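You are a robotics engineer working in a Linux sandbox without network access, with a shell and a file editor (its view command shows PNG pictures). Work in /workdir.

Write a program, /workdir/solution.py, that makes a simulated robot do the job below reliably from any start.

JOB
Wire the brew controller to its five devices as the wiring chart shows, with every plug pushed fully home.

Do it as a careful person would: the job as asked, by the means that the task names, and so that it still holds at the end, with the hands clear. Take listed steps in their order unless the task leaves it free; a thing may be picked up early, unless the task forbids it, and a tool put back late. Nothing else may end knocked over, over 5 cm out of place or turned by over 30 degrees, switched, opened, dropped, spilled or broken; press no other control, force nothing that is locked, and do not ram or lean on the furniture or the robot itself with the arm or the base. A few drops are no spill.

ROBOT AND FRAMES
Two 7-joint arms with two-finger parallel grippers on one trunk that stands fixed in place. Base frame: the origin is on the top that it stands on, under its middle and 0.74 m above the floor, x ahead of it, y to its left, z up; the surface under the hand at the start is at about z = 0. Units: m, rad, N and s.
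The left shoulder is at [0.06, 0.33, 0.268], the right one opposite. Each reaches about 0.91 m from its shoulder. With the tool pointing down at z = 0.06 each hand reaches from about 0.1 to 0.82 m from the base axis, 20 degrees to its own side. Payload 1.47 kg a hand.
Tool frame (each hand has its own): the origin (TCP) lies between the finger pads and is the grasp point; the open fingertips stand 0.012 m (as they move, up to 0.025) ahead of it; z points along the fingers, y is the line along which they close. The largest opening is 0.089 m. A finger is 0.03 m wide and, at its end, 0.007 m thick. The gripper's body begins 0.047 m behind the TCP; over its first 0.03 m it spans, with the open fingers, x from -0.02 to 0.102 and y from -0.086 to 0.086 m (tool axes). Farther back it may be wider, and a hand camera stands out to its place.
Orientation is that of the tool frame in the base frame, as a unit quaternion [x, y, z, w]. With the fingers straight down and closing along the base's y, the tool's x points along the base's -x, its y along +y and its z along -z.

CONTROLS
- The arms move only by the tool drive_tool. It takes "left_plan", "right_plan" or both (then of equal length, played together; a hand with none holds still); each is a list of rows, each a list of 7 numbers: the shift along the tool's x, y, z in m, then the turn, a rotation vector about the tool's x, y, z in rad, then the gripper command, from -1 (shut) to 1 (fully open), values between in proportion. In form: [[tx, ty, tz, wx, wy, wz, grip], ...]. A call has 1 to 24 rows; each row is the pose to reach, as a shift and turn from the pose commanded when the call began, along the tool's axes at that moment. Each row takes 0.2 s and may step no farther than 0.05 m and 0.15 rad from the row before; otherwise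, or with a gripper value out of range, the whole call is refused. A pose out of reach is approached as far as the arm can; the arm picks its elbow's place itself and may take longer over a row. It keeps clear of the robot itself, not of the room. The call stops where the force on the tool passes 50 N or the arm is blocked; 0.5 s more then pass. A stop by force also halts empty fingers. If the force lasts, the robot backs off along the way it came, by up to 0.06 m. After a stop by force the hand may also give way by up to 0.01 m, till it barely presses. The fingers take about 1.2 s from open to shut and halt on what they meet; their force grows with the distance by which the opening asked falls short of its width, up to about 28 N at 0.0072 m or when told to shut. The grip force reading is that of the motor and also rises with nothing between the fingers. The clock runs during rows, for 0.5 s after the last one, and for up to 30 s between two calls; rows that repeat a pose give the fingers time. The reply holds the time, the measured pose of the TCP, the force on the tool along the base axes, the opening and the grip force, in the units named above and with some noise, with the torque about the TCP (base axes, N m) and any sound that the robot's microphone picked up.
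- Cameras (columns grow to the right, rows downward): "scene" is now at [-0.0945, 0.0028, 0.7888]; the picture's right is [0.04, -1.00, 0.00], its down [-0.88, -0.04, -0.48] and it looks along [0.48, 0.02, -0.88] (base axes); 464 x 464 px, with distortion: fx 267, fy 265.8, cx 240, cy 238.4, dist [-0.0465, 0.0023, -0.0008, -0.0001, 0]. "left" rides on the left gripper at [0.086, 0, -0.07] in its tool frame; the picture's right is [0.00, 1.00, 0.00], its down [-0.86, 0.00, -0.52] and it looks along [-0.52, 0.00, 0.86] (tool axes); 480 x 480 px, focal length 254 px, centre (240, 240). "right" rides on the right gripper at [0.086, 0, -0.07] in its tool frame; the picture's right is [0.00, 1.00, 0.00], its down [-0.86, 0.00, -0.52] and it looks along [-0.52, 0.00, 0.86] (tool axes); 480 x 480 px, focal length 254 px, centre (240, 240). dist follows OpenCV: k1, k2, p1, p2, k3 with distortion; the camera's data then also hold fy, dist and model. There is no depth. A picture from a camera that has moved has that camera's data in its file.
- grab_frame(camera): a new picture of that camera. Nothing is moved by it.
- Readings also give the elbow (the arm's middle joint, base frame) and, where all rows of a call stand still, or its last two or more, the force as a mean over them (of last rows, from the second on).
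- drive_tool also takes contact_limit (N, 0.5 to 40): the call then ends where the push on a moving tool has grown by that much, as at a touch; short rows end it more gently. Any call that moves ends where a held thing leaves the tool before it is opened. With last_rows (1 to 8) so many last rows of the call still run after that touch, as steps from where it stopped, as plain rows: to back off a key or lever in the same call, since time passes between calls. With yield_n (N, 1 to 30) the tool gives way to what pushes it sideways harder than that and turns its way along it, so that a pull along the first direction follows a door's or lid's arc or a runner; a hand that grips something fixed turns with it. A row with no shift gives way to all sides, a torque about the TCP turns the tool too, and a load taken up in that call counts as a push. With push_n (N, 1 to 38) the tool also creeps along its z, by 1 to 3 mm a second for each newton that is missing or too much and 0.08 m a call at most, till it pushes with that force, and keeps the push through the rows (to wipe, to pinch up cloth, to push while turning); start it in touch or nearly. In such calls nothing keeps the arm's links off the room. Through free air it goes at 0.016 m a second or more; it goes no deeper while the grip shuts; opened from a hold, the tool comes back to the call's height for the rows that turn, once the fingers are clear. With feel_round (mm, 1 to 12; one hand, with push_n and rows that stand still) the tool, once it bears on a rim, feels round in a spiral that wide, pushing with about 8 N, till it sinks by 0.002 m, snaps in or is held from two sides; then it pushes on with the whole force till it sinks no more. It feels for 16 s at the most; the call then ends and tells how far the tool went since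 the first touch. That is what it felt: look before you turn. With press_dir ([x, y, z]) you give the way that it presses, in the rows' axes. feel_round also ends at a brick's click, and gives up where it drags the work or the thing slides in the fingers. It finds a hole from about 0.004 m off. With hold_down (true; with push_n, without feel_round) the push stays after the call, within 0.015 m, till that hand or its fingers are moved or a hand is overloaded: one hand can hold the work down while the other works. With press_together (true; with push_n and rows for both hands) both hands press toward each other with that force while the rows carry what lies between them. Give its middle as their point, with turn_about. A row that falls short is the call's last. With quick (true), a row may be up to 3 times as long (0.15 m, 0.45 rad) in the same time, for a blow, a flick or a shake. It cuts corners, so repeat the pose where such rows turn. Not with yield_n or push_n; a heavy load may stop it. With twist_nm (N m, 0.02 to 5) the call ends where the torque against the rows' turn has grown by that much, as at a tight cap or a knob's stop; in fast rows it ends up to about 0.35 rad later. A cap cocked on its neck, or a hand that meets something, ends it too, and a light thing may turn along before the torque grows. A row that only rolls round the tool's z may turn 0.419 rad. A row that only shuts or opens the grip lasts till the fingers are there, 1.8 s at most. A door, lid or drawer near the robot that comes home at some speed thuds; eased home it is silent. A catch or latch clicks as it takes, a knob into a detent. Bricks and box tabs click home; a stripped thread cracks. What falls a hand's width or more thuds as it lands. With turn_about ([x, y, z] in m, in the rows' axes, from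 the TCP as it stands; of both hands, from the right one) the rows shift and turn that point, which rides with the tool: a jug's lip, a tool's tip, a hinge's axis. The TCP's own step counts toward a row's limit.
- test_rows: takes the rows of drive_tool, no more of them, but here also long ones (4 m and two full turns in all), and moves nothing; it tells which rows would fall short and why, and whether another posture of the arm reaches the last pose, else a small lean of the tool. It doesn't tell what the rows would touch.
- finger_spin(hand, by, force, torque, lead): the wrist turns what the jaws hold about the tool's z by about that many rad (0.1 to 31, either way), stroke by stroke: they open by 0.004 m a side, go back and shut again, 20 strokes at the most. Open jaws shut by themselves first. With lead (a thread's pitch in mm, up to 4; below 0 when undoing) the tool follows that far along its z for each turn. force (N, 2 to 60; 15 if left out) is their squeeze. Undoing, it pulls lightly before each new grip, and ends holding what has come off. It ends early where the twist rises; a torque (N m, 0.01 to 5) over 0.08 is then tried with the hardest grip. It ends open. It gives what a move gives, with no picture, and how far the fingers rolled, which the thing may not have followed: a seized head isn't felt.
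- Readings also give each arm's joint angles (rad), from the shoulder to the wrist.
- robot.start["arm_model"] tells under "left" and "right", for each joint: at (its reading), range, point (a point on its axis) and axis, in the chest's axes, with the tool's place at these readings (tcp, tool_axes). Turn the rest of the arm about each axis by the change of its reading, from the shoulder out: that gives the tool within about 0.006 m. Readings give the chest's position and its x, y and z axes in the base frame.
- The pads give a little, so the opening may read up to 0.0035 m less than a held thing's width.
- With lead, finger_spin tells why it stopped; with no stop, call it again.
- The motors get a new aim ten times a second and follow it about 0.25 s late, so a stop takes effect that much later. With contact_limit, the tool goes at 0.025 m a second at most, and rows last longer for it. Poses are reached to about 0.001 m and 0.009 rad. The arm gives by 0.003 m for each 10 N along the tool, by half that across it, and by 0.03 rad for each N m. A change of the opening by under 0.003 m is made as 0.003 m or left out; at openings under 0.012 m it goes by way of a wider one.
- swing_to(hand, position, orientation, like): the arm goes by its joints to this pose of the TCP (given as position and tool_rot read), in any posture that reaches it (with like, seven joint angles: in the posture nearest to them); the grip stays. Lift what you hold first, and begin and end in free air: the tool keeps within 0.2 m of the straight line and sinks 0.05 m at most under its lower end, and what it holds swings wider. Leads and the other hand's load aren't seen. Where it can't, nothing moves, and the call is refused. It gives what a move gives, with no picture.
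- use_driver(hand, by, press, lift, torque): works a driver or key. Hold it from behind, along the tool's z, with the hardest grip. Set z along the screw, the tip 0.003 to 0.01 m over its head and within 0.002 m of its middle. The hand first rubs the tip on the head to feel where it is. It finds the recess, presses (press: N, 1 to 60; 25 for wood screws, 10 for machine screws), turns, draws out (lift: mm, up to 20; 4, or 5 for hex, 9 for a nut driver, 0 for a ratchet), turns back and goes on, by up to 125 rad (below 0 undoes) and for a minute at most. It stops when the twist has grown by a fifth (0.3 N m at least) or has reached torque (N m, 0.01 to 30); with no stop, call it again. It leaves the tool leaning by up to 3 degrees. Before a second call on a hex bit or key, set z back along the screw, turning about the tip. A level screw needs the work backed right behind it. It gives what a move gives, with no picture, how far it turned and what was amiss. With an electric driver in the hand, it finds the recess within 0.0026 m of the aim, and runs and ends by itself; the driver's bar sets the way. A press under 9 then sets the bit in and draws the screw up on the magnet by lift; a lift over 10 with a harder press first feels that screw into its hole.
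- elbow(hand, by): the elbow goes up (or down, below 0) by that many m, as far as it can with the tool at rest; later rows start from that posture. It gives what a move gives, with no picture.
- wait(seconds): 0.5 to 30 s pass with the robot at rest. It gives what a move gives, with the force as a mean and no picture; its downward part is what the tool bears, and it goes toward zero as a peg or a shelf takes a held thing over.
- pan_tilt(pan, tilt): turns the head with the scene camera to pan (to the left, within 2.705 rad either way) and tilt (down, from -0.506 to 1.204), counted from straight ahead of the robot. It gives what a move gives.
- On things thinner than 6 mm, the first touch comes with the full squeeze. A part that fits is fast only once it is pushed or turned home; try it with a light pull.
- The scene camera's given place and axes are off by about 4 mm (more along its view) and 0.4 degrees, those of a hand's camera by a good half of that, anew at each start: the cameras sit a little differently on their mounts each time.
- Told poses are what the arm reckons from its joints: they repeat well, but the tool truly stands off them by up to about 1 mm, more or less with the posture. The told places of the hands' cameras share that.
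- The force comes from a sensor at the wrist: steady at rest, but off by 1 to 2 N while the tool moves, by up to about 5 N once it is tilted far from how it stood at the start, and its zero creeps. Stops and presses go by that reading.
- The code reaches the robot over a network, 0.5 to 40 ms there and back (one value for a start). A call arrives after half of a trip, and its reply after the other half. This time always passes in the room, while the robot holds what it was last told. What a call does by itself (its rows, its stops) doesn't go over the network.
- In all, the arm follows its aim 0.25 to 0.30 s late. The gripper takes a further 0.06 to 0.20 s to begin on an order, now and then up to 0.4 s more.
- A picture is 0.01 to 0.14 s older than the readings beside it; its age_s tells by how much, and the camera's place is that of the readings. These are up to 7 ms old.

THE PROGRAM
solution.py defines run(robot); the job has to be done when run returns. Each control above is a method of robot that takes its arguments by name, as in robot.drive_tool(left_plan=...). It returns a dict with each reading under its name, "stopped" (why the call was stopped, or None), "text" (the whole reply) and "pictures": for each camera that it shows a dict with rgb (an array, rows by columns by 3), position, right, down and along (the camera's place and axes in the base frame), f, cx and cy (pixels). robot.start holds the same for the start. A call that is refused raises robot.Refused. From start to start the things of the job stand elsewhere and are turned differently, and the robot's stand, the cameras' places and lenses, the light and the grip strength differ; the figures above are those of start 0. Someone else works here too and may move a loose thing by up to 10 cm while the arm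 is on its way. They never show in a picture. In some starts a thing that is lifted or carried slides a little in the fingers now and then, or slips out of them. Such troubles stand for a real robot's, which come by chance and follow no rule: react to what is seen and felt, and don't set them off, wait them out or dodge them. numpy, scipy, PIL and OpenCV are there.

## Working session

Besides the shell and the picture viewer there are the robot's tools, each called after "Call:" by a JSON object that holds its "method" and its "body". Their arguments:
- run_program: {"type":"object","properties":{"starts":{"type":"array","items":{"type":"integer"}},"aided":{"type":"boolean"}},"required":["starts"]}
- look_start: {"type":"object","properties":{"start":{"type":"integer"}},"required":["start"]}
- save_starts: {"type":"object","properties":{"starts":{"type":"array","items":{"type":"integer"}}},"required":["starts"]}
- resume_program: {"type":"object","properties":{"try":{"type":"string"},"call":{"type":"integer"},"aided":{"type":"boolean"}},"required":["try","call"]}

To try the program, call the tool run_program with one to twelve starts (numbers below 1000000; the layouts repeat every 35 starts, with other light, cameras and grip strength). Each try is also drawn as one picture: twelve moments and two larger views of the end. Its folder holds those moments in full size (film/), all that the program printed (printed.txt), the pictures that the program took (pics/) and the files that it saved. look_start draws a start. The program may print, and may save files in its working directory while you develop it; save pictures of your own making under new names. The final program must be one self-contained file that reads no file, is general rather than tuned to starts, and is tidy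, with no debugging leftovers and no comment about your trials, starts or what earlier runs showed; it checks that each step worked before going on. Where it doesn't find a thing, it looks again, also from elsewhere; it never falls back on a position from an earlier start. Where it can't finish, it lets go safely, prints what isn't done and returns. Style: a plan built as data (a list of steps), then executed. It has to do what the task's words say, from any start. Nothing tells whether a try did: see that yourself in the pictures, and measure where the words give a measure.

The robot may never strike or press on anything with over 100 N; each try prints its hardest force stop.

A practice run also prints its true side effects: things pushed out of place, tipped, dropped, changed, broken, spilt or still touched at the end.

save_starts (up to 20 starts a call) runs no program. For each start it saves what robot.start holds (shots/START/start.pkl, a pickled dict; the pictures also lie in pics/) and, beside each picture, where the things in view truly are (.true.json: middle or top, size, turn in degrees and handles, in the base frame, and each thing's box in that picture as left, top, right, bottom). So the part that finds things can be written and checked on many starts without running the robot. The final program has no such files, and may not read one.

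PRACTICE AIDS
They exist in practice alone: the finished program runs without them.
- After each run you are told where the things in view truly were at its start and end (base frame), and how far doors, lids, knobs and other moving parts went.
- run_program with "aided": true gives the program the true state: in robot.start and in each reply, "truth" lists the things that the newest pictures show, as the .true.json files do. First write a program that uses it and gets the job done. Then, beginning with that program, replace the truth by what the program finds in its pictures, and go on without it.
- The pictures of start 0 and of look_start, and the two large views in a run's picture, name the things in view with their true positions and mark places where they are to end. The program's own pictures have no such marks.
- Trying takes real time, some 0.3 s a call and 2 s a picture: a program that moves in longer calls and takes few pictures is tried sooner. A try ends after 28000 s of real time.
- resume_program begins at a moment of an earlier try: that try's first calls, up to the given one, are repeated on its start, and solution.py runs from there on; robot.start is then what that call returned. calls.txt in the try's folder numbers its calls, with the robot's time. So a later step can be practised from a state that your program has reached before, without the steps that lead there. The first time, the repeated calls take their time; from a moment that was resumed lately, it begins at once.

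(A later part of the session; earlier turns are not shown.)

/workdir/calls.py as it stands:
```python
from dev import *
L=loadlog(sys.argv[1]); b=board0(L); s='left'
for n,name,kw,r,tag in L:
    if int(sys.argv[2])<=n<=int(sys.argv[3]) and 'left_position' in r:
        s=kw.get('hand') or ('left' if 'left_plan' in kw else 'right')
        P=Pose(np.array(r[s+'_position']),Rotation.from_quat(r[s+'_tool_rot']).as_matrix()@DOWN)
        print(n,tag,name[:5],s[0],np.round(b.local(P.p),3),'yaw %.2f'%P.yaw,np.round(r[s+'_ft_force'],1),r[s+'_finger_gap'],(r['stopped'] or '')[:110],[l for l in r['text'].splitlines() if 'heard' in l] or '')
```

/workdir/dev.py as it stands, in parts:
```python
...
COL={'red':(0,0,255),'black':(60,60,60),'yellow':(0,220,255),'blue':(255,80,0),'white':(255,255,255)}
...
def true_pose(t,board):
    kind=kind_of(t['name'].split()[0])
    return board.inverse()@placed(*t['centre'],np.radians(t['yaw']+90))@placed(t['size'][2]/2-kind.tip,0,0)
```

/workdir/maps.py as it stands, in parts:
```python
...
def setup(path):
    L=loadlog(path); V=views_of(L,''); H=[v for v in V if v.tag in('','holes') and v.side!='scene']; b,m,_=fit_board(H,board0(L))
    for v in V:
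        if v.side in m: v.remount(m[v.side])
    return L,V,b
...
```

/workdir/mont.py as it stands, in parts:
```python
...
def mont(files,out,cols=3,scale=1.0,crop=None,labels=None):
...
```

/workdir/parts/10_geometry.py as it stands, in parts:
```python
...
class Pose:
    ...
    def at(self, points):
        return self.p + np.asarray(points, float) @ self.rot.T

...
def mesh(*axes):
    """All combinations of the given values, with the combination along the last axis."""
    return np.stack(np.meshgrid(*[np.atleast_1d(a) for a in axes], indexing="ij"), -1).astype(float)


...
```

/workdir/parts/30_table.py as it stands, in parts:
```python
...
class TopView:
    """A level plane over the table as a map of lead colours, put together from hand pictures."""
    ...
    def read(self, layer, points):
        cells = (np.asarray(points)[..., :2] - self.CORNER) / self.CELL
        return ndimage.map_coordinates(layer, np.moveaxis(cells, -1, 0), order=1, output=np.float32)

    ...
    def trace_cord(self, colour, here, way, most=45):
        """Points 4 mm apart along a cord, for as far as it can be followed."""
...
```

View /workdir/tmp/a.png

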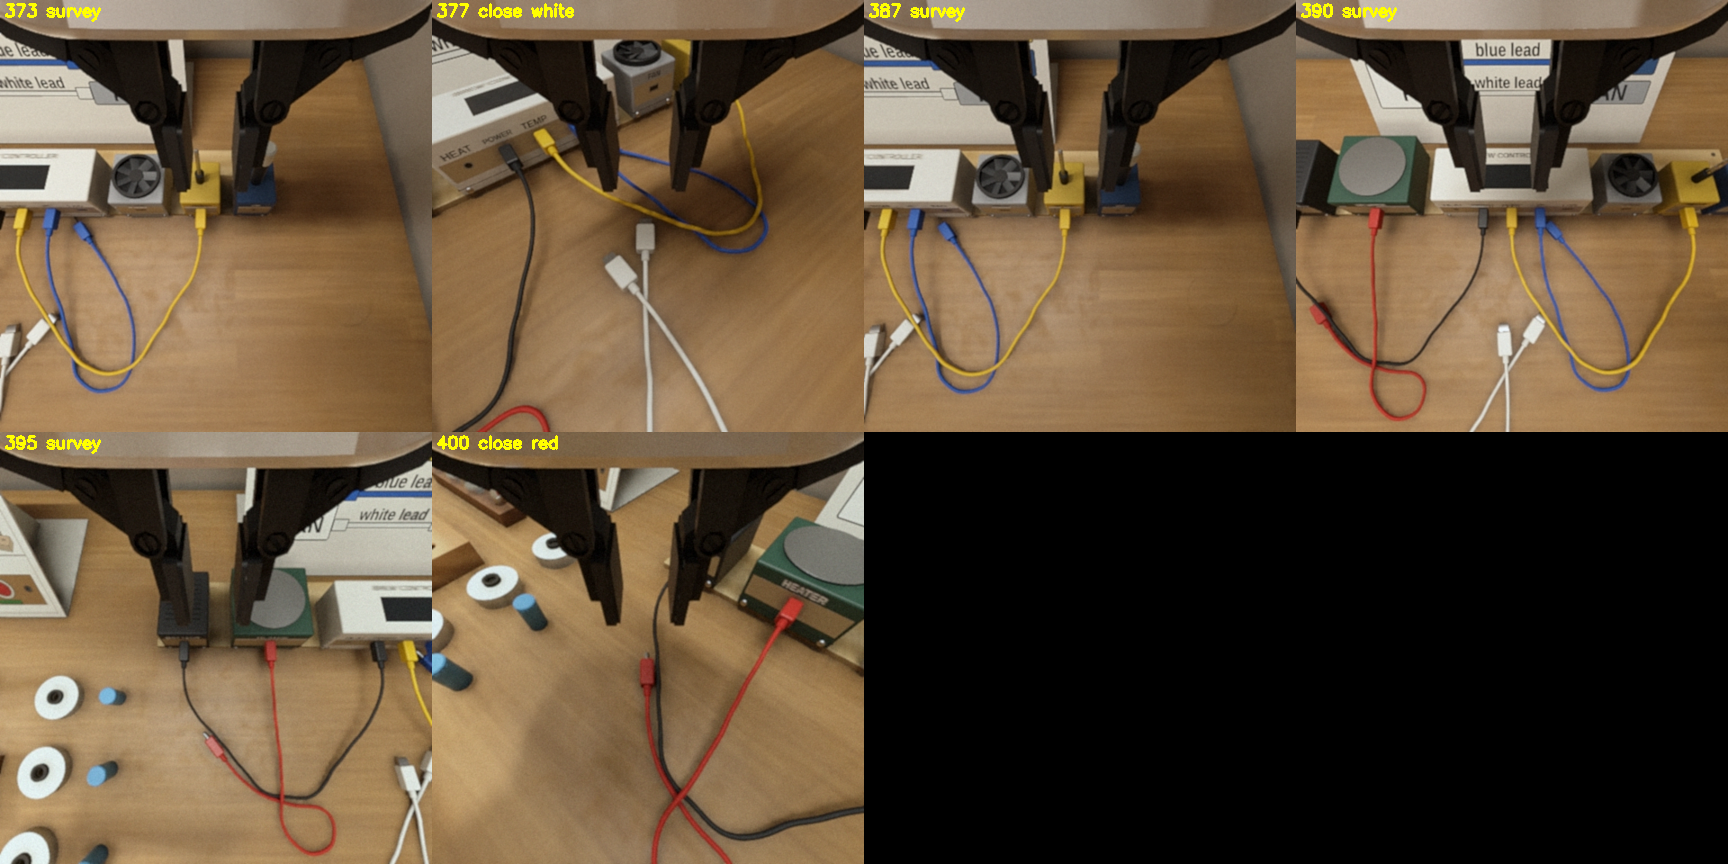

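View /workdir/tmp/b.png

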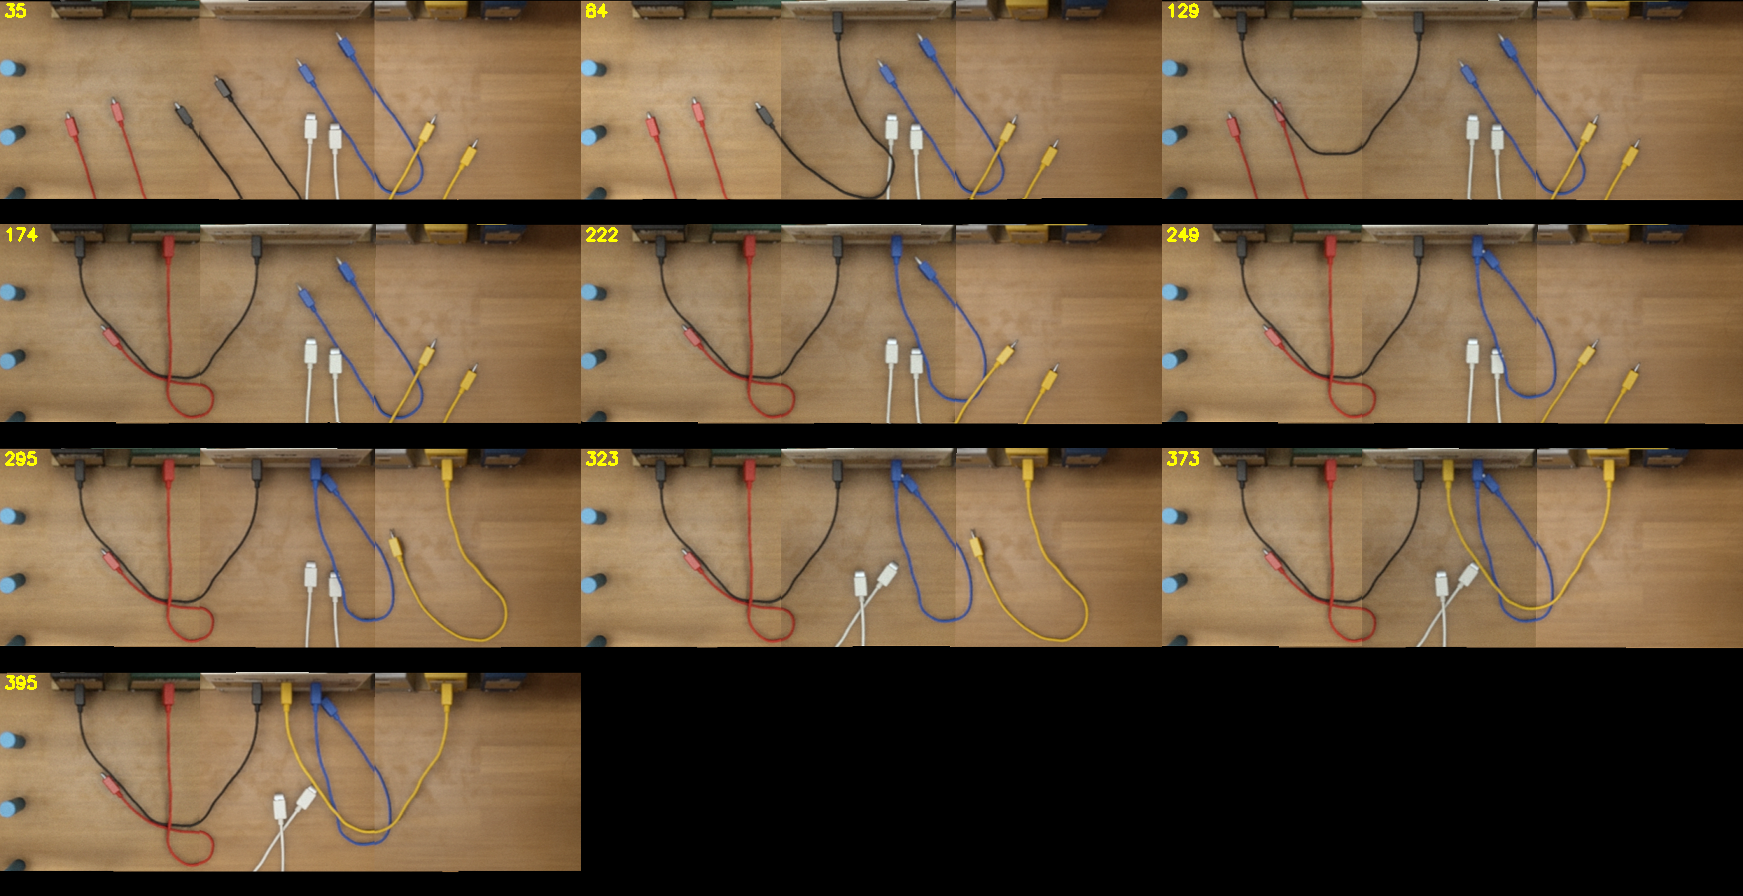

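```bash
cd /workdir && python calls.py runs/015_start8 229 240 | cut -c1-150; python brief.py 15 1 2 | cut -c1-250; python maps.py runs/015_start1 p 34 125 170 260 350 400 450 500 560 620 700 860
```

```text
229 take drive l [-0.06  -0.105  0.11 ] yaw 0.67 [-0.3 -0.6  0.3] 0.016  
230 take drive l [-0.06  -0.105  0.025] yaw 0.68 [-0.1 -0.9  1.6] 0.016  
231 take drive l [-0.061 -0.105  0.024] yaw 0.68 [-0.6 -0.4  0.7] 0.0073  
232 take drive l [-0.06  -0.104  0.036] yaw 0.68 [-0.5 -0.2  0.3] 0.0073  
233 take drive l [-0.075 -0.105  0.09 ] yaw 0.68 [-0.5 -0.6  0. ] 0.0073  
234 lay drive l [-0.079 -0.09   0.09 ] yaw 0.00 [-0.5 -0.5  0.2] 0.0073  
235 lay drive l [-0.103 -0.09   0.025] yaw -0.01 [-0.1 -0.5  0.2] 0.0073  
236 letgo drive l [-0.103 -0.09   0.026] yaw -0.01 [-0.2 -0.5  0.1] 0.014  
237 letgo drive l [-0.103 -0.089  0.09 ] yaw -0.01 [-0.3 -0.3  0.2] 0.014  
238 letgo drive l [-0.104 -0.09   0.18 ] yaw -0.01 [-0.4 -0.3  0. ] 0.014  
239 survey swing l [-0.042  0.071  0.172] yaw -0.02 [-0.4 -0.1  0. ] 0.014  
240 survey swing l [-0.027  0.25   0.24 ] yaw -0.00 [0.  0.1 0. ] 0.014  
##### 015_start1
board 0.6993 [0.5144, 0.0501, -0.0001] 0.0015 15 |   .
130 blue pH [-0.0565, -0.0396] -0.23 unseen ['TEMP'] | right cost 1.38 back 0.0 {} to None  
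177 red HEATER [-0.0499, 0.337] -0.12 unseen ['cPOWER'] | left cost 0.39 back 0.0 {} to None  
276 blue cpH [-0.0092, 0.0353] 0.52 unseen ['cPOWER'] | right cost 1.43 back 0.031 {} to [-0.111, -0.115]  
305 red cHEAT [-0.0579, 0.2772] 0.85 unseen ['cPOWER'] | left cost 0.13 back 0.0 {} to None  
395 black BATTERY [-0.0985, 0.0859] 0.83 unseen ['cTEMP'] | left cost 0.47 back 0.0 {} to None  
443 blue cpH [-0.1061, -0.0638] -1.28 | right cost 3.03 back 0.055 {blue: 0.12, black: 0.22} to [-0.135, -0.175] | n3 seen blue 0.84 err [2.0, -0.5, -3.6] 2 seen blue 0.85 err [2.9, -0.5, -3.6] 0 stopped in row 4 (right hand): the force on the tool c
477 blue cpH [-0.1087, -0.0763] -1.52 | right cost 3.55 back 0.047 {black: 0.22, white: 0.04} to [-0.137, -0.175]  seen blue 0.85 err [2.2, 0.3, -3.6] -3
506 blue cpH [-0.1271, -0.1433] -1.08 | right cost 3.54 back 0.031 {} to [-0.151, -0.21]  seen blue 0.85 err [-24.6, 1.6, -9.6] 178
536 yellow cTEMP [-0.0964, -0.1138] 0.85 | right cost 2.47 back 0.071 {} to [-0.196, -0.205] | n1 the plug is no longer where it was seen
560 yellow cTEMP [-0.0964, -0.1138] 0.87 | right cost 3.17 back 0.071 {} to [-0.196, -0.205] | n1 the plug is no longer where it was seen
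584 yellow cTEMP [-0.0965, -0.1137] 0.86 | right cost 3.87 back 0.071 {} to [-0.196, -0.205] | n1 the plug is no longer where it was seen
608 yellow cTEMP [-0.0966, -0.1136] 0.89 | right cost 4.57 back 0.071 {} to [-0.196, -0.205] | n1 the plug is no longer where it was seen
632 yellow cTEMP [-0.0963, -0.1139] 0.85 | right cost 5.27 back 0.071 {} to [-0.196, -0.205] | n1 the plug is no longer where it was seen
656 yellow cTEMP [-0.0964, -0.1144] 0.85 | right cost 5.97 back 0.071 {} to [-0.196, -0.205] | n1 the plug is no longer where it was seen
680 yellow cTEMP [-0.0967, -0.1139] 0.88 | left cost 5.56 back 0.0 {white: 0.87} to None  touch [1.8, 0.5, 0.9] felt [5.8, -0.0, -5.3] pushed [16.1, -0.1, -3.3] [0.1, 4.6, 0.0] [-26.0, 0.6, 3.2] ['heard: snap']
734 blue cpH [-0.1179, -0.0509] 2.93 | right cost 5.07 back 0.039 {blue: 0.18} to [-0.224, -0.215] | n1 the plug is no longer where it was seen
751 blue cpH [-0.1161, -0.0511] 2.92 | right cost 5.82 back 0.039 {blue: 0.2} to [-0.224, -0.215] | n1 the plug is no longer where it was seen
770 blue cpH [-0.1165, -0.0511] 2.92 | right cost 6.54 back 0.039 {blue: 0.21} to [-0.224, -0.215] | n1 the plug is no longer where it was seen
789 blue cpH [-0.1159, -0.0511] 2.92 | right cost 7.23 back 0.039 {blue: 0.21} to [-0.224, -0.215] | n1 the plug is no longer where it was seen
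808 blue cpH [-0.1159, -0.0512] 2.93 | right cost 4.31 back 0.0 {blue: 0.45, black: 0.19} to None | n3 seen blue 0.52 err [3.2, -12.5, -15.6] -57 seen blue 0.81 err [-2.8, 4.9, -15.6] 67 the plug is no longer where it was seen
840 blue cpH [-0.116, -0.0512] 2.93 | left cost 7.38 back 0.0 {yellow: 0.09, blue: 0.53, white: 0.54} to None | n1 the plug is no longer where it was seen Not done: the blue lead is not in controller pH.
seat ('red', -0.0005, 0.8446) ('red', -0.0015, 0.8658) ('bla', -0.0015, 0.7776) ('bla', -0.0005, 0.5073) ('yel', 0.0005, 0.7171) ('yel', -0.0015, 0.763) ('blu', None, (0.0)) ('blu', 0.0005, 0.8823) ('whi', -0.0005, 0.9474) ('whi', -0.0005, 0.8423) | 
plain 4
##### 015_start2
board 0.6923 [0.515, -0.0502, 0.0001] 0.0 15 |   .
43 white cFAN [-0.0781, -0.1135] -0.62 | right cost 0.07 back 0.0 {} to None  seen white 0.93 err [3.2, 0.9, -0.4] 1
422 yellow cTEMP [-0.0407, -0.1804] -0.74 | right cost 1.92 back 0.071 {} to [-0.201, -0.265]  
460 yellow cTEMP [-0.0707, -0.2658] 0.27 | right cost 1.21 back 0.0 {} to None | n3 seen yellow 0.72 err [-9.4, 12.0, -3.4] 90 seen yellow 0.77 err [-10.1, 11.6, -3.4] 89 touch [3.4, 0.3, -1.1] felt [6.5, 0.1, 4.9] pushed [8.6, -0.0, 5.8] [-0.2, -2.4
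534 red cHEAT [-0.1669, 0.2071] -0.15 | left cost 1.26 back 0.023 {} to [-0.233, 0.235]  
663 yellow cTEMP [-0.0997, -0.2828] -0.17 | right cost 0.21 back 0.0 {} to None  seen yellow 0.73 err [-18.7, 10.2, -6.4] 132 gap 0.0168 touch [6.8, 0.8, -0.5] felt [8.5, 1.8, -1.3] pushed [18.3, 2.3, 2.2] [0.3, 3.4, -0.1] [-24.3, 0.5, 5.0] the plug 
727 yellow cTEMP [-0.1219, -0.3169] -0.15 | right cost 0.26 back 0.0 {} to None  seen yellow 0.69 err [-21.1, 7.2, -6.4] 143 gap 0.018 touch [6.3, 0.2, -0.2] felt [6.4, 0.6, -0.4] pushed [18.6, 1.3, 3.9] [-0.3, 3.3, 0.1] [-24.0, 0.2, 3.2] the plug do
787 yellow cTEMP [-0.1556, -0.294] -0.38 | right cost 0.25 back 0.0 {} to None  seen yellow 0.81 err [-21.0, -0.2, -0.4] -179
seat ('red', -0.0005, 0.8033) ('red', -0.0005, 0.8288) ('bla', -0.0015, 0.8113) ('bla', -0.0025, 0.657) ('yel', -0.0035, 0.7271) ('yel', -0.0035, 0.7088) ('blu', -0.0005, 0.8626) ('blu', -0.0005, 0.8899) ('whi', -0.0005, 0.9177) ('whi', -0.0015, 0.83
plain 8
```

View /workdir/tmp/a.png

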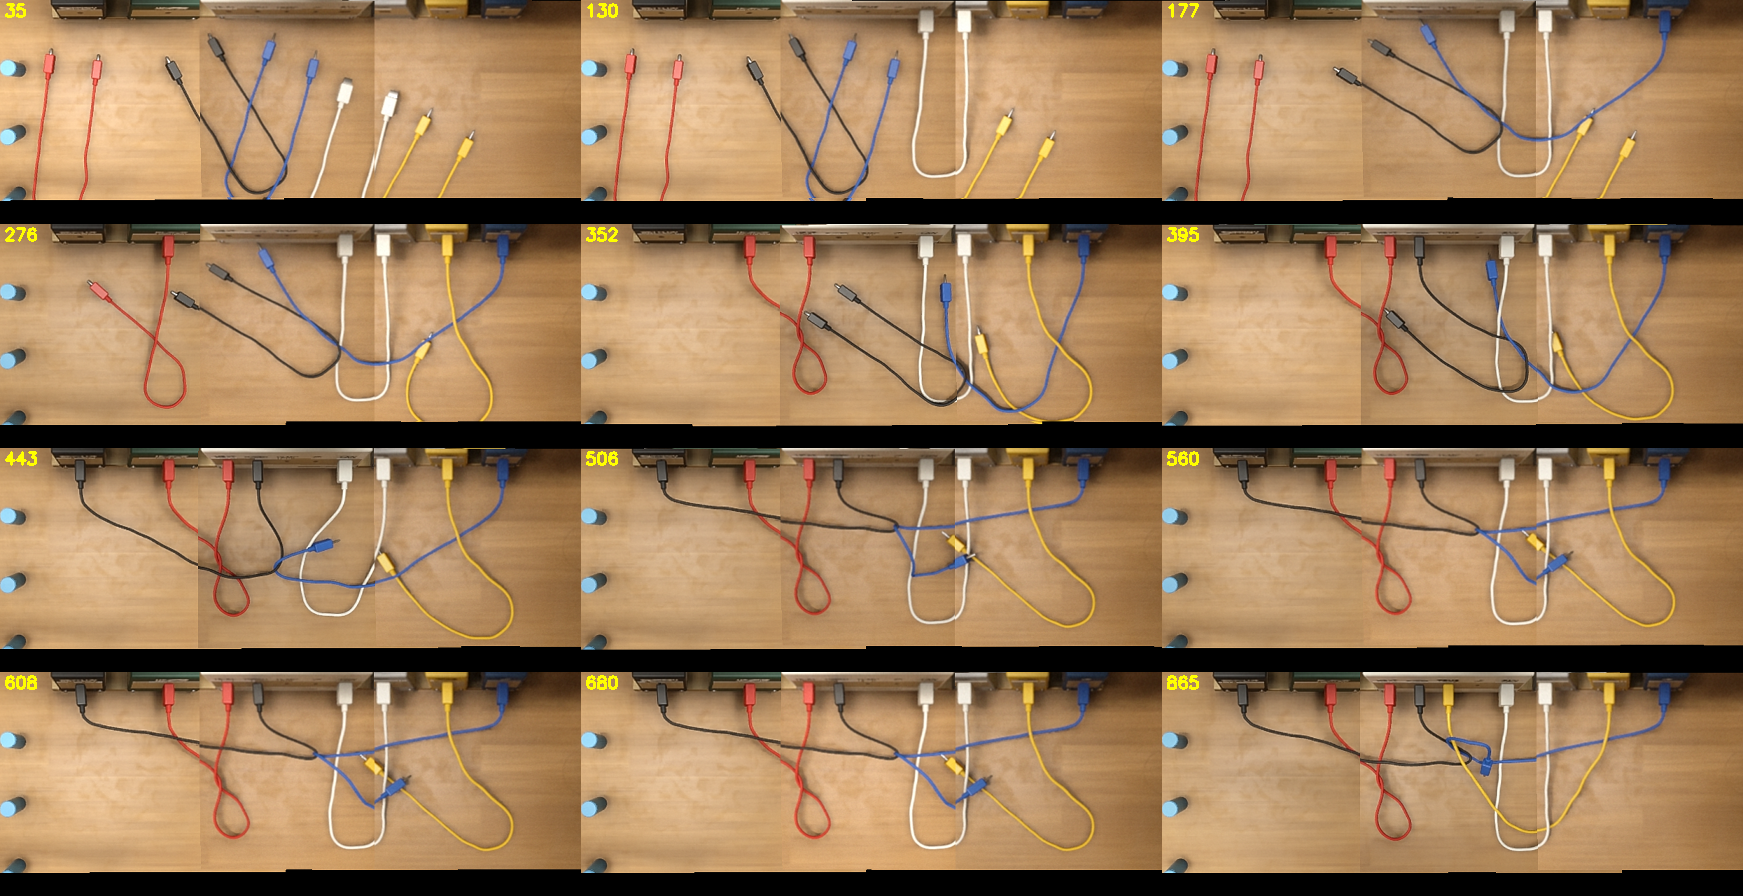

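```bash
cd /workdir && cat > t26.py <<'E'
from maps import *
acc={}; tab=[]; keep=[]
for path in sorted(glob.glob('runs/01[45]_*')):
    L,V,b=setup(path)
    for v in [v for v in V if v.tag=='survey' or v.tag.startswith('close')][::2]:
        T=TopView([v],b); C=cv2.GaussianBlur(T.contrast,(0,0),0.7); st=np.linalg.norm(T.slant,axis=-1)
        for t in v.reply['truth']:
            if not t['name'].endswith('plug') or t['centre'][2]>0.0075: continue
            c=t['name'][:-5]; q=true_pose(t,b); pts=q.at(mesh(np.linspace(-0.019,-0.005,6),[-0.002,0,0.002],0).reshape(-1,3))
            if T.read(st,pts).max()>0.7 or T.read(st,pts).min()==0: continue
            acc.setdefault((c,'p'),[]).append([np.median(T.read(C[...,k],pts)) for k in range(3)])
            cord=T.trace_cord(c,q.at((-0.035,0,0))[:2],q.yaw+np.pi,14)
            if len(cord)<6: cord=q.at(mesh([-0.040,-0.043,-0.046],0,0)[:,0,0])
            else: cord=cord[2:]
            acc.setdefault((c,'c'),[]).append([np.median(T.read(C[...,k],cord)) for k in range(3)])
        ok=T.seen&(st<0.7)&(T.cells[...,1]<0.33)&(T.cells[...,0]<-0.004)&(cv2.dilate(sum(T.shares.values()),np.ones((7,7)))<0.2); tab.append(C[ok][::60])
tab=np.concatenate(tab); pickle.dump((acc,tab),open('tmp/col.pkl','wb'))
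ims=[]
for a,bb in ((0,2),(1,2),(0,1)):
    im=np.full((640,600,3),190,np.uint8); f=lambda p:(int(340+p[a]*200),int(240-p[bb]*200))
    for p in tab: 
        x,y=f(p)
        if 0<=x<600 and 0<=y<640: im[y,x]=(60,120,60)
    for k in np.arange(-2,1.6,0.5): cv2.line(im,(int(340+k*200),0),(int(340+k*200),640),(160,160,160) if k else (0,0,0)); cv2.line(im,(0,int(240+k*200)),(600,int(240+k*200)),(160,160,160) if k else (0,0,0))
    for (c,w) in acc:
        for p in acc[c,w]:
            if w=='p': cv2.circle(im,f(p),3,COL[c],-1)
            else: cv2.drawMarker(im,f(p),COL[c],cv2.MARKER_CROSS,6)
    ims.append(im)
mont(ims,'tmp/a.png',3,labels=['light-full','hue-full','light-hue'])
E
python t26.py
```

```text
(no output)
```

View /workdir/tmp/a.png

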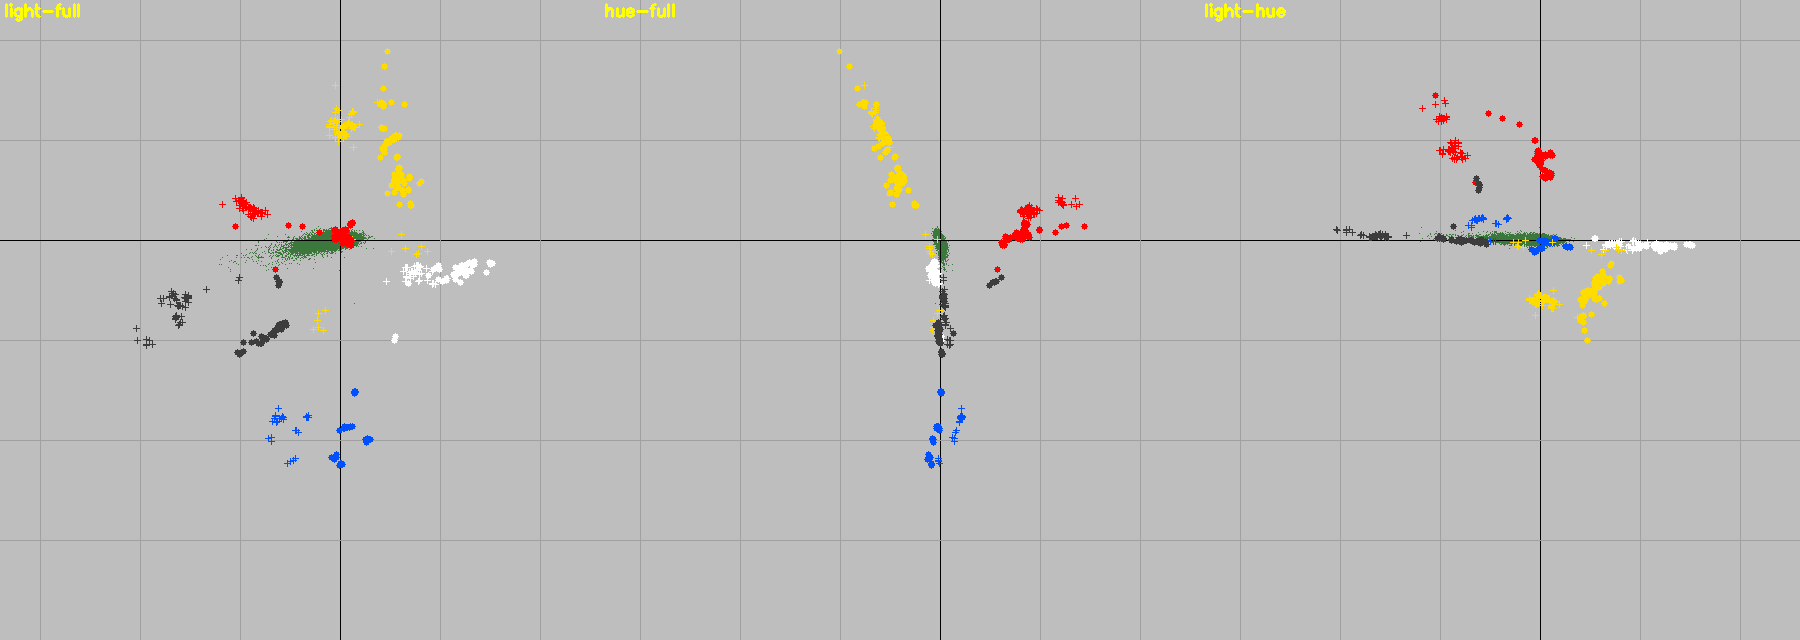

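```bash
cd /workdir && cat build.sh && wc -l parts/* devparts/* && cat parts/00_head.py parts/05_data.py parts/10_geometry.py
```

```text
#!/bin/bash
# build.sh [experiment.py]  : dev build with recorder;  build.sh final : clean build
cd /workdir
if [ "$1" = final ]; then cat parts/*.py | grep -v '# DEV$' > solution.py
else cat parts/*.py devparts/recorder.py $@ > solution.py; echo -e "\nrun = recorded(run)" >> solution.py; fi
python -m py_compile solution.py && wc -l solution.py
   16 parts/00_head.py
   77 parts/05_data.py
  122 parts/10_geometry.py
   60 parts/20_board.py
   47 parts/25_holes.py
  149 parts/30_table.py
  144 parts/40_holds.py
  123 parts/50_chain.py
  120 parts/55_arm.py
  273 parts/70_job.py
   82 devparts/aided1.py
   47 devparts/recorder.py
   13 devparts/shape.py
   35 devparts/survey.py
 1308 total
"""Wires the brew controller to its five devices, one plug after the other.

The board that carries the devices is found in the pictures, and the sockets' holes fix its place and the
hand cameras' mounts. The plan is a list of steps, a plug and a socket each. Before each step the hands look
the table over and the steps that are left are put in the order that buries the fewest plugs under cords.
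A plug that can't be taken cleanly where it lies is first shifted to a free place.
"""
from dataclasses import dataclass, field
from functools import lru_cache

import cv2
import numpy as np
from scipy import ndimage
from scipy.optimize import least_squares
from scipy.spatial.transform import Rotation

# ---------------------------------------------------------------- the things of the job
# Lengths are in metres. The board's frame stands on the table below the middle of the controller's face,
# with x into the face and y to the left.

# The wiring chart: each lead with its two sockets, the left one first.
WIRING = {
    "red": ("HEATER", "controller HEAT"),
    "black": ("BATTERY", "controller POWER"),
    "yellow": ("controller TEMP", "TEMP"),
    "blue": ("controller pH", "pH"),
    "white": ("controller FAN", "FAN"),
}
# Each socket's place along the board, and the kind of plug that it takes.
SOCKETS = {
    "BATTERY": (0.290, "barrel"), "HEATER": (0.178, "barrel"),
    "controller HEAT": (0.074, "barrel"), "controller POWER": (0.037, "barrel"),
    "controller TEMP": (0.0, "jack"), "controller pH": (-0.037, "jack"), "controller FAN": (-0.074, "usb"),
    "FAN": (-0.152, "usb"), "TEMP": (-0.232, "jack"), "pH": (-0.302, "jack"),
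}
SOCKET_Z = 0.0415


@dataclass(frozen=True)
class Kind:
    """A kind of plug: the body's width, the metal tip's length and width, the socket's hole."""
    width: float
    tip: float
    tip_width: float
    hole: tuple
    flat: bool = False


KINDS = {
    "barrel": Kind(0.013, 0.011, 0.0055, (0.0063, 0.0063)),
    "jack": Kind(0.013, 0.015, 0.0035, (0.0044, 0.0044)),
    "usb": Kind(0.017, 0.011, 0.012, (0.0135, 0.0056), flat=True),
}
BODY, NECK, CORD_LENGTH = 0.025, 0.010, 0.41
PLUG_Z, CORD_WIDTH = 0.0065, 0.004

# What the hands keep off, in the board's frame: x from, x to, y from, y to, top.
WALL_Y = -0.555
PLATE = (0.0, 0.11, -0.34, 0.335, 0.073)
FIXTURES = [
    PLATE,
    (0.018, 0.038, -0.24, -0.224, 0.135),  # the TEMP probe
    (0.018, 0.038, -0.31, -0.294, 0.14),   # the pH probe
    (0.11, 0.5, -0.6, 0.6, 0.3),           # the chart
    (-0.5, -0.045, 0.372, 0.5, 0.04),      # bells and lids
    (-0.5, 0.5, 0.5, 1.0, 0.3),            # taller things beside them
    (-1.0, 1.0, -1.0, WALL_Y, 2.0),
]
# The height that a swinging hand keeps, over the board's x.
SKYLINE = ([-0.02, 0.02, 0.07, 0.1, 0.24, 0.25], [0.07, 0.17, 0.17, 0.3, 0.3, 2.0])

# ---------------------------------------------------------------- the robot

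WIDEST, FINGERTIP = 0.089, 0.0254
FINGER_ROW = 258  # a hand's picture shows no finger above this row
HAND_CORNERS = [(0, 0.05, -0.02), (0, -0.05, -0.02), (-0.11, 0, 0.05), (0.02, 0.086, 0.047), (0.02, -0.086, 0.047)]
# Undersides of the hand above its fingers: x from, x to, half width, height over the TCP.
HAND_PARTS = [(-0.008, 0.008, 0.045, 0.02), (-0.008, 0.008, 0.063, 0.033), (-0.03, 0.025, 0.054, 0.048),
              (-0.113, -0.03, 0.025, 0.065), (-0.037, 0.037, 0.054, 0.08), (0.03, 0.057, 0.025, 0.08)]
REST = {"left": [-0.35, -0.45, 0.1, 2.0, 0.05, 1.6, -2.6], "right": [-0.15, -0.45, 0.2, 2.0, 0.1, 1.6, -2.6]}
RAISED = [0.1, -0.4, 0.5, 2.1]

GRIP = (-0.020, 0.0, 0.0215)  # the TCP, from the middle of the front of a plug's body
FINGER_PLAY = 0.011           # how much wider than a thing the fingers come down round it
CARRY_Z, SWING_Z = 0.09, 0.18
FIRM_PUSH, HARDEST_PUSH = 18.0, 38.0
MOST_TRIES = 10


def kind_of(colour):
    return KINDS[SOCKETS[WIRING[colour][0]][1]]


# ---------------------------------------------------------------- geometry

# A hand's pose has the axes ahead, left and up when its fingers point down; DOWN turns them into the tool's.
DOWN = np.diag([-1.0, 1.0, -1.0])
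UP = np.array([0.0, 0.0, 1.0])


def unit(v):
    return v / np.linalg.norm(v)


def wrap(angle):
    return (angle + np.pi) % (2 * np.pi) - np.pi


def ramp(value, low, high):
    return np.clip((value - low) / (high - low), 0, 1)


def turn(axis, angle):
    x, y, z = axis
    k = np.array([[0, -z, y], [z, 0, -x], [-y, x, 0]])
    return np.eye(3) + np.sin(angle) * k + (1 - np.cos(angle)) * k @ k


def rotvec(rot):
    return Rotation.from_matrix(rot).as_rotvec()


def heading(yaw=0.0, pitch=0.0, roll=0.0):
    """Axes (ahead, left, up) of a thing turned by yaw, with its nose raised by pitch."""
    return turn(UP, yaw) @ turn((0, 1, 0), -pitch) @ turn((1, 0, 0), roll)


@dataclass
class Pose:
    p: np.ndarray
    rot: np.ndarray

    def __matmul__(self, other):
        return Pose(self.at(other.p), self.rot @ other.rot)

    def at(self, points):
        return self.p + np.asarray(points, float) @ self.rot.T

    def local(self, points):
        return (np.asarray(points, float) - self.p) @ self.rot

    def inverse(self):
        return Pose(-self.p @ self.rot, self.rot.T)

    def shifted(self, by):
        return Pose(self.p + by, self.rot)

    def at_height(self, z):
        return Pose(np.array([self.p[0], self.p[1], z]), self.rot)

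    def towards(self, other, share):
        swing = Rotation.from_rotvec(share * rotvec(self.rot.T @ other.rot)).as_matrix()
        return Pose(self.p + share * (other.p - self.p), self.rot @ swing)

    def distance(self, other):
        return np.linalg.norm(other.p - self.p), np.linalg.norm(rotvec(self.rot.T @ other.rot))

    @property
    def yaw(self):
        return np.arctan2(-self.rot[0, 1], self.rot[1, 1])


def placed(x, y, z, yaw=0.0, pitch=0.0, roll=0.0):
    return Pose(np.array([x, y, z], float), heading(yaw, pitch, roll))


class View:
    """One picture with the place of its camera; `mount` corrects the told place."""

    def __init__(self, picture, side=None, hand=None, mount=None):
        self.rgb = np.ascontiguousarray(picture["rgb"], np.float32)
        axes = np.array([picture[k] for k in ("right", "down", "along")], float).T
        self.told = Pose(np.array(picture["position"], float), Rotation.from_matrix(axes).as_matrix())
        self.focal = np.array([picture["f"], picture.get("fy", picture["f"])])
        self.centre = np.array([picture["cx"], picture["cy"]]) - 0.5
        self.dist = picture.get("dist")
        self.side, self.hand = side, hand
        self.remount(np.zeros(6) if mount is None else mount)

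    def remount(self, mount):
        self.eye = self.told @ Pose(mount[:3], Rotation.from_rotvec(mount[3:6]).as_matrix())

    def project(self, points):
        local = self.eye.local(points)
        xy = local[..., :2] / np.maximum(local[..., 2:], 1e-3)
        if self.dist is not None:
            k1, k2, p1, p2, k3 = self.dist
            x, y = np.clip(xy[..., 0], -2, 2), np.clip(xy[..., 1], -2, 2)
            r2 = x * x + y * y
            gain = 1 + r2 * (k1 + r2 * (k2 + r2 * k3))
            xy = np.stack([x * gain + 2 * p1 * x * y + p2 * (r2 + 2 * x * x),
                           y * gain + p1 * (r2 + 2 * y * y) + 2 * p2 * x * y], -1)
        return self.centre + self.focal * xy

    def shows(self, pixels, rim=2):
        size = np.array(self.rgb.shape[1::-1])
        return np.all((pixels >= rim) & (pixels <= size - 1 - rim), -1)

    def sample(self, pixels, image=None, method=cv2.INTER_LINEAR):
        """Values of the picture (or of a map of its size) at a 2-d array of pixels."""
        image = self.rgb if image is None else image
        return cv2.remap(image, pixels.astype(np.float32), None, method, borderMode=cv2.BORDER_REPLICATE)


def mesh(*axes):
    """All combinations of the given values, with the combination along the last axis."""
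    return np.stack(np.meshgrid(*[np.atleast_1d(a) for a in axes], indexing="ij"), -1).astype(float)


def tones(rgb):
    """Log brightness, red against green and yellow against blue: shade changes only the first."""
    r, g, b = np.moveaxis(np.log(np.asarray(rgb, np.float32) + 8), -1, 0)
    return np.stack([(r + g + b) / 3, r - g, (r + g) / 2 - b], -1)
```

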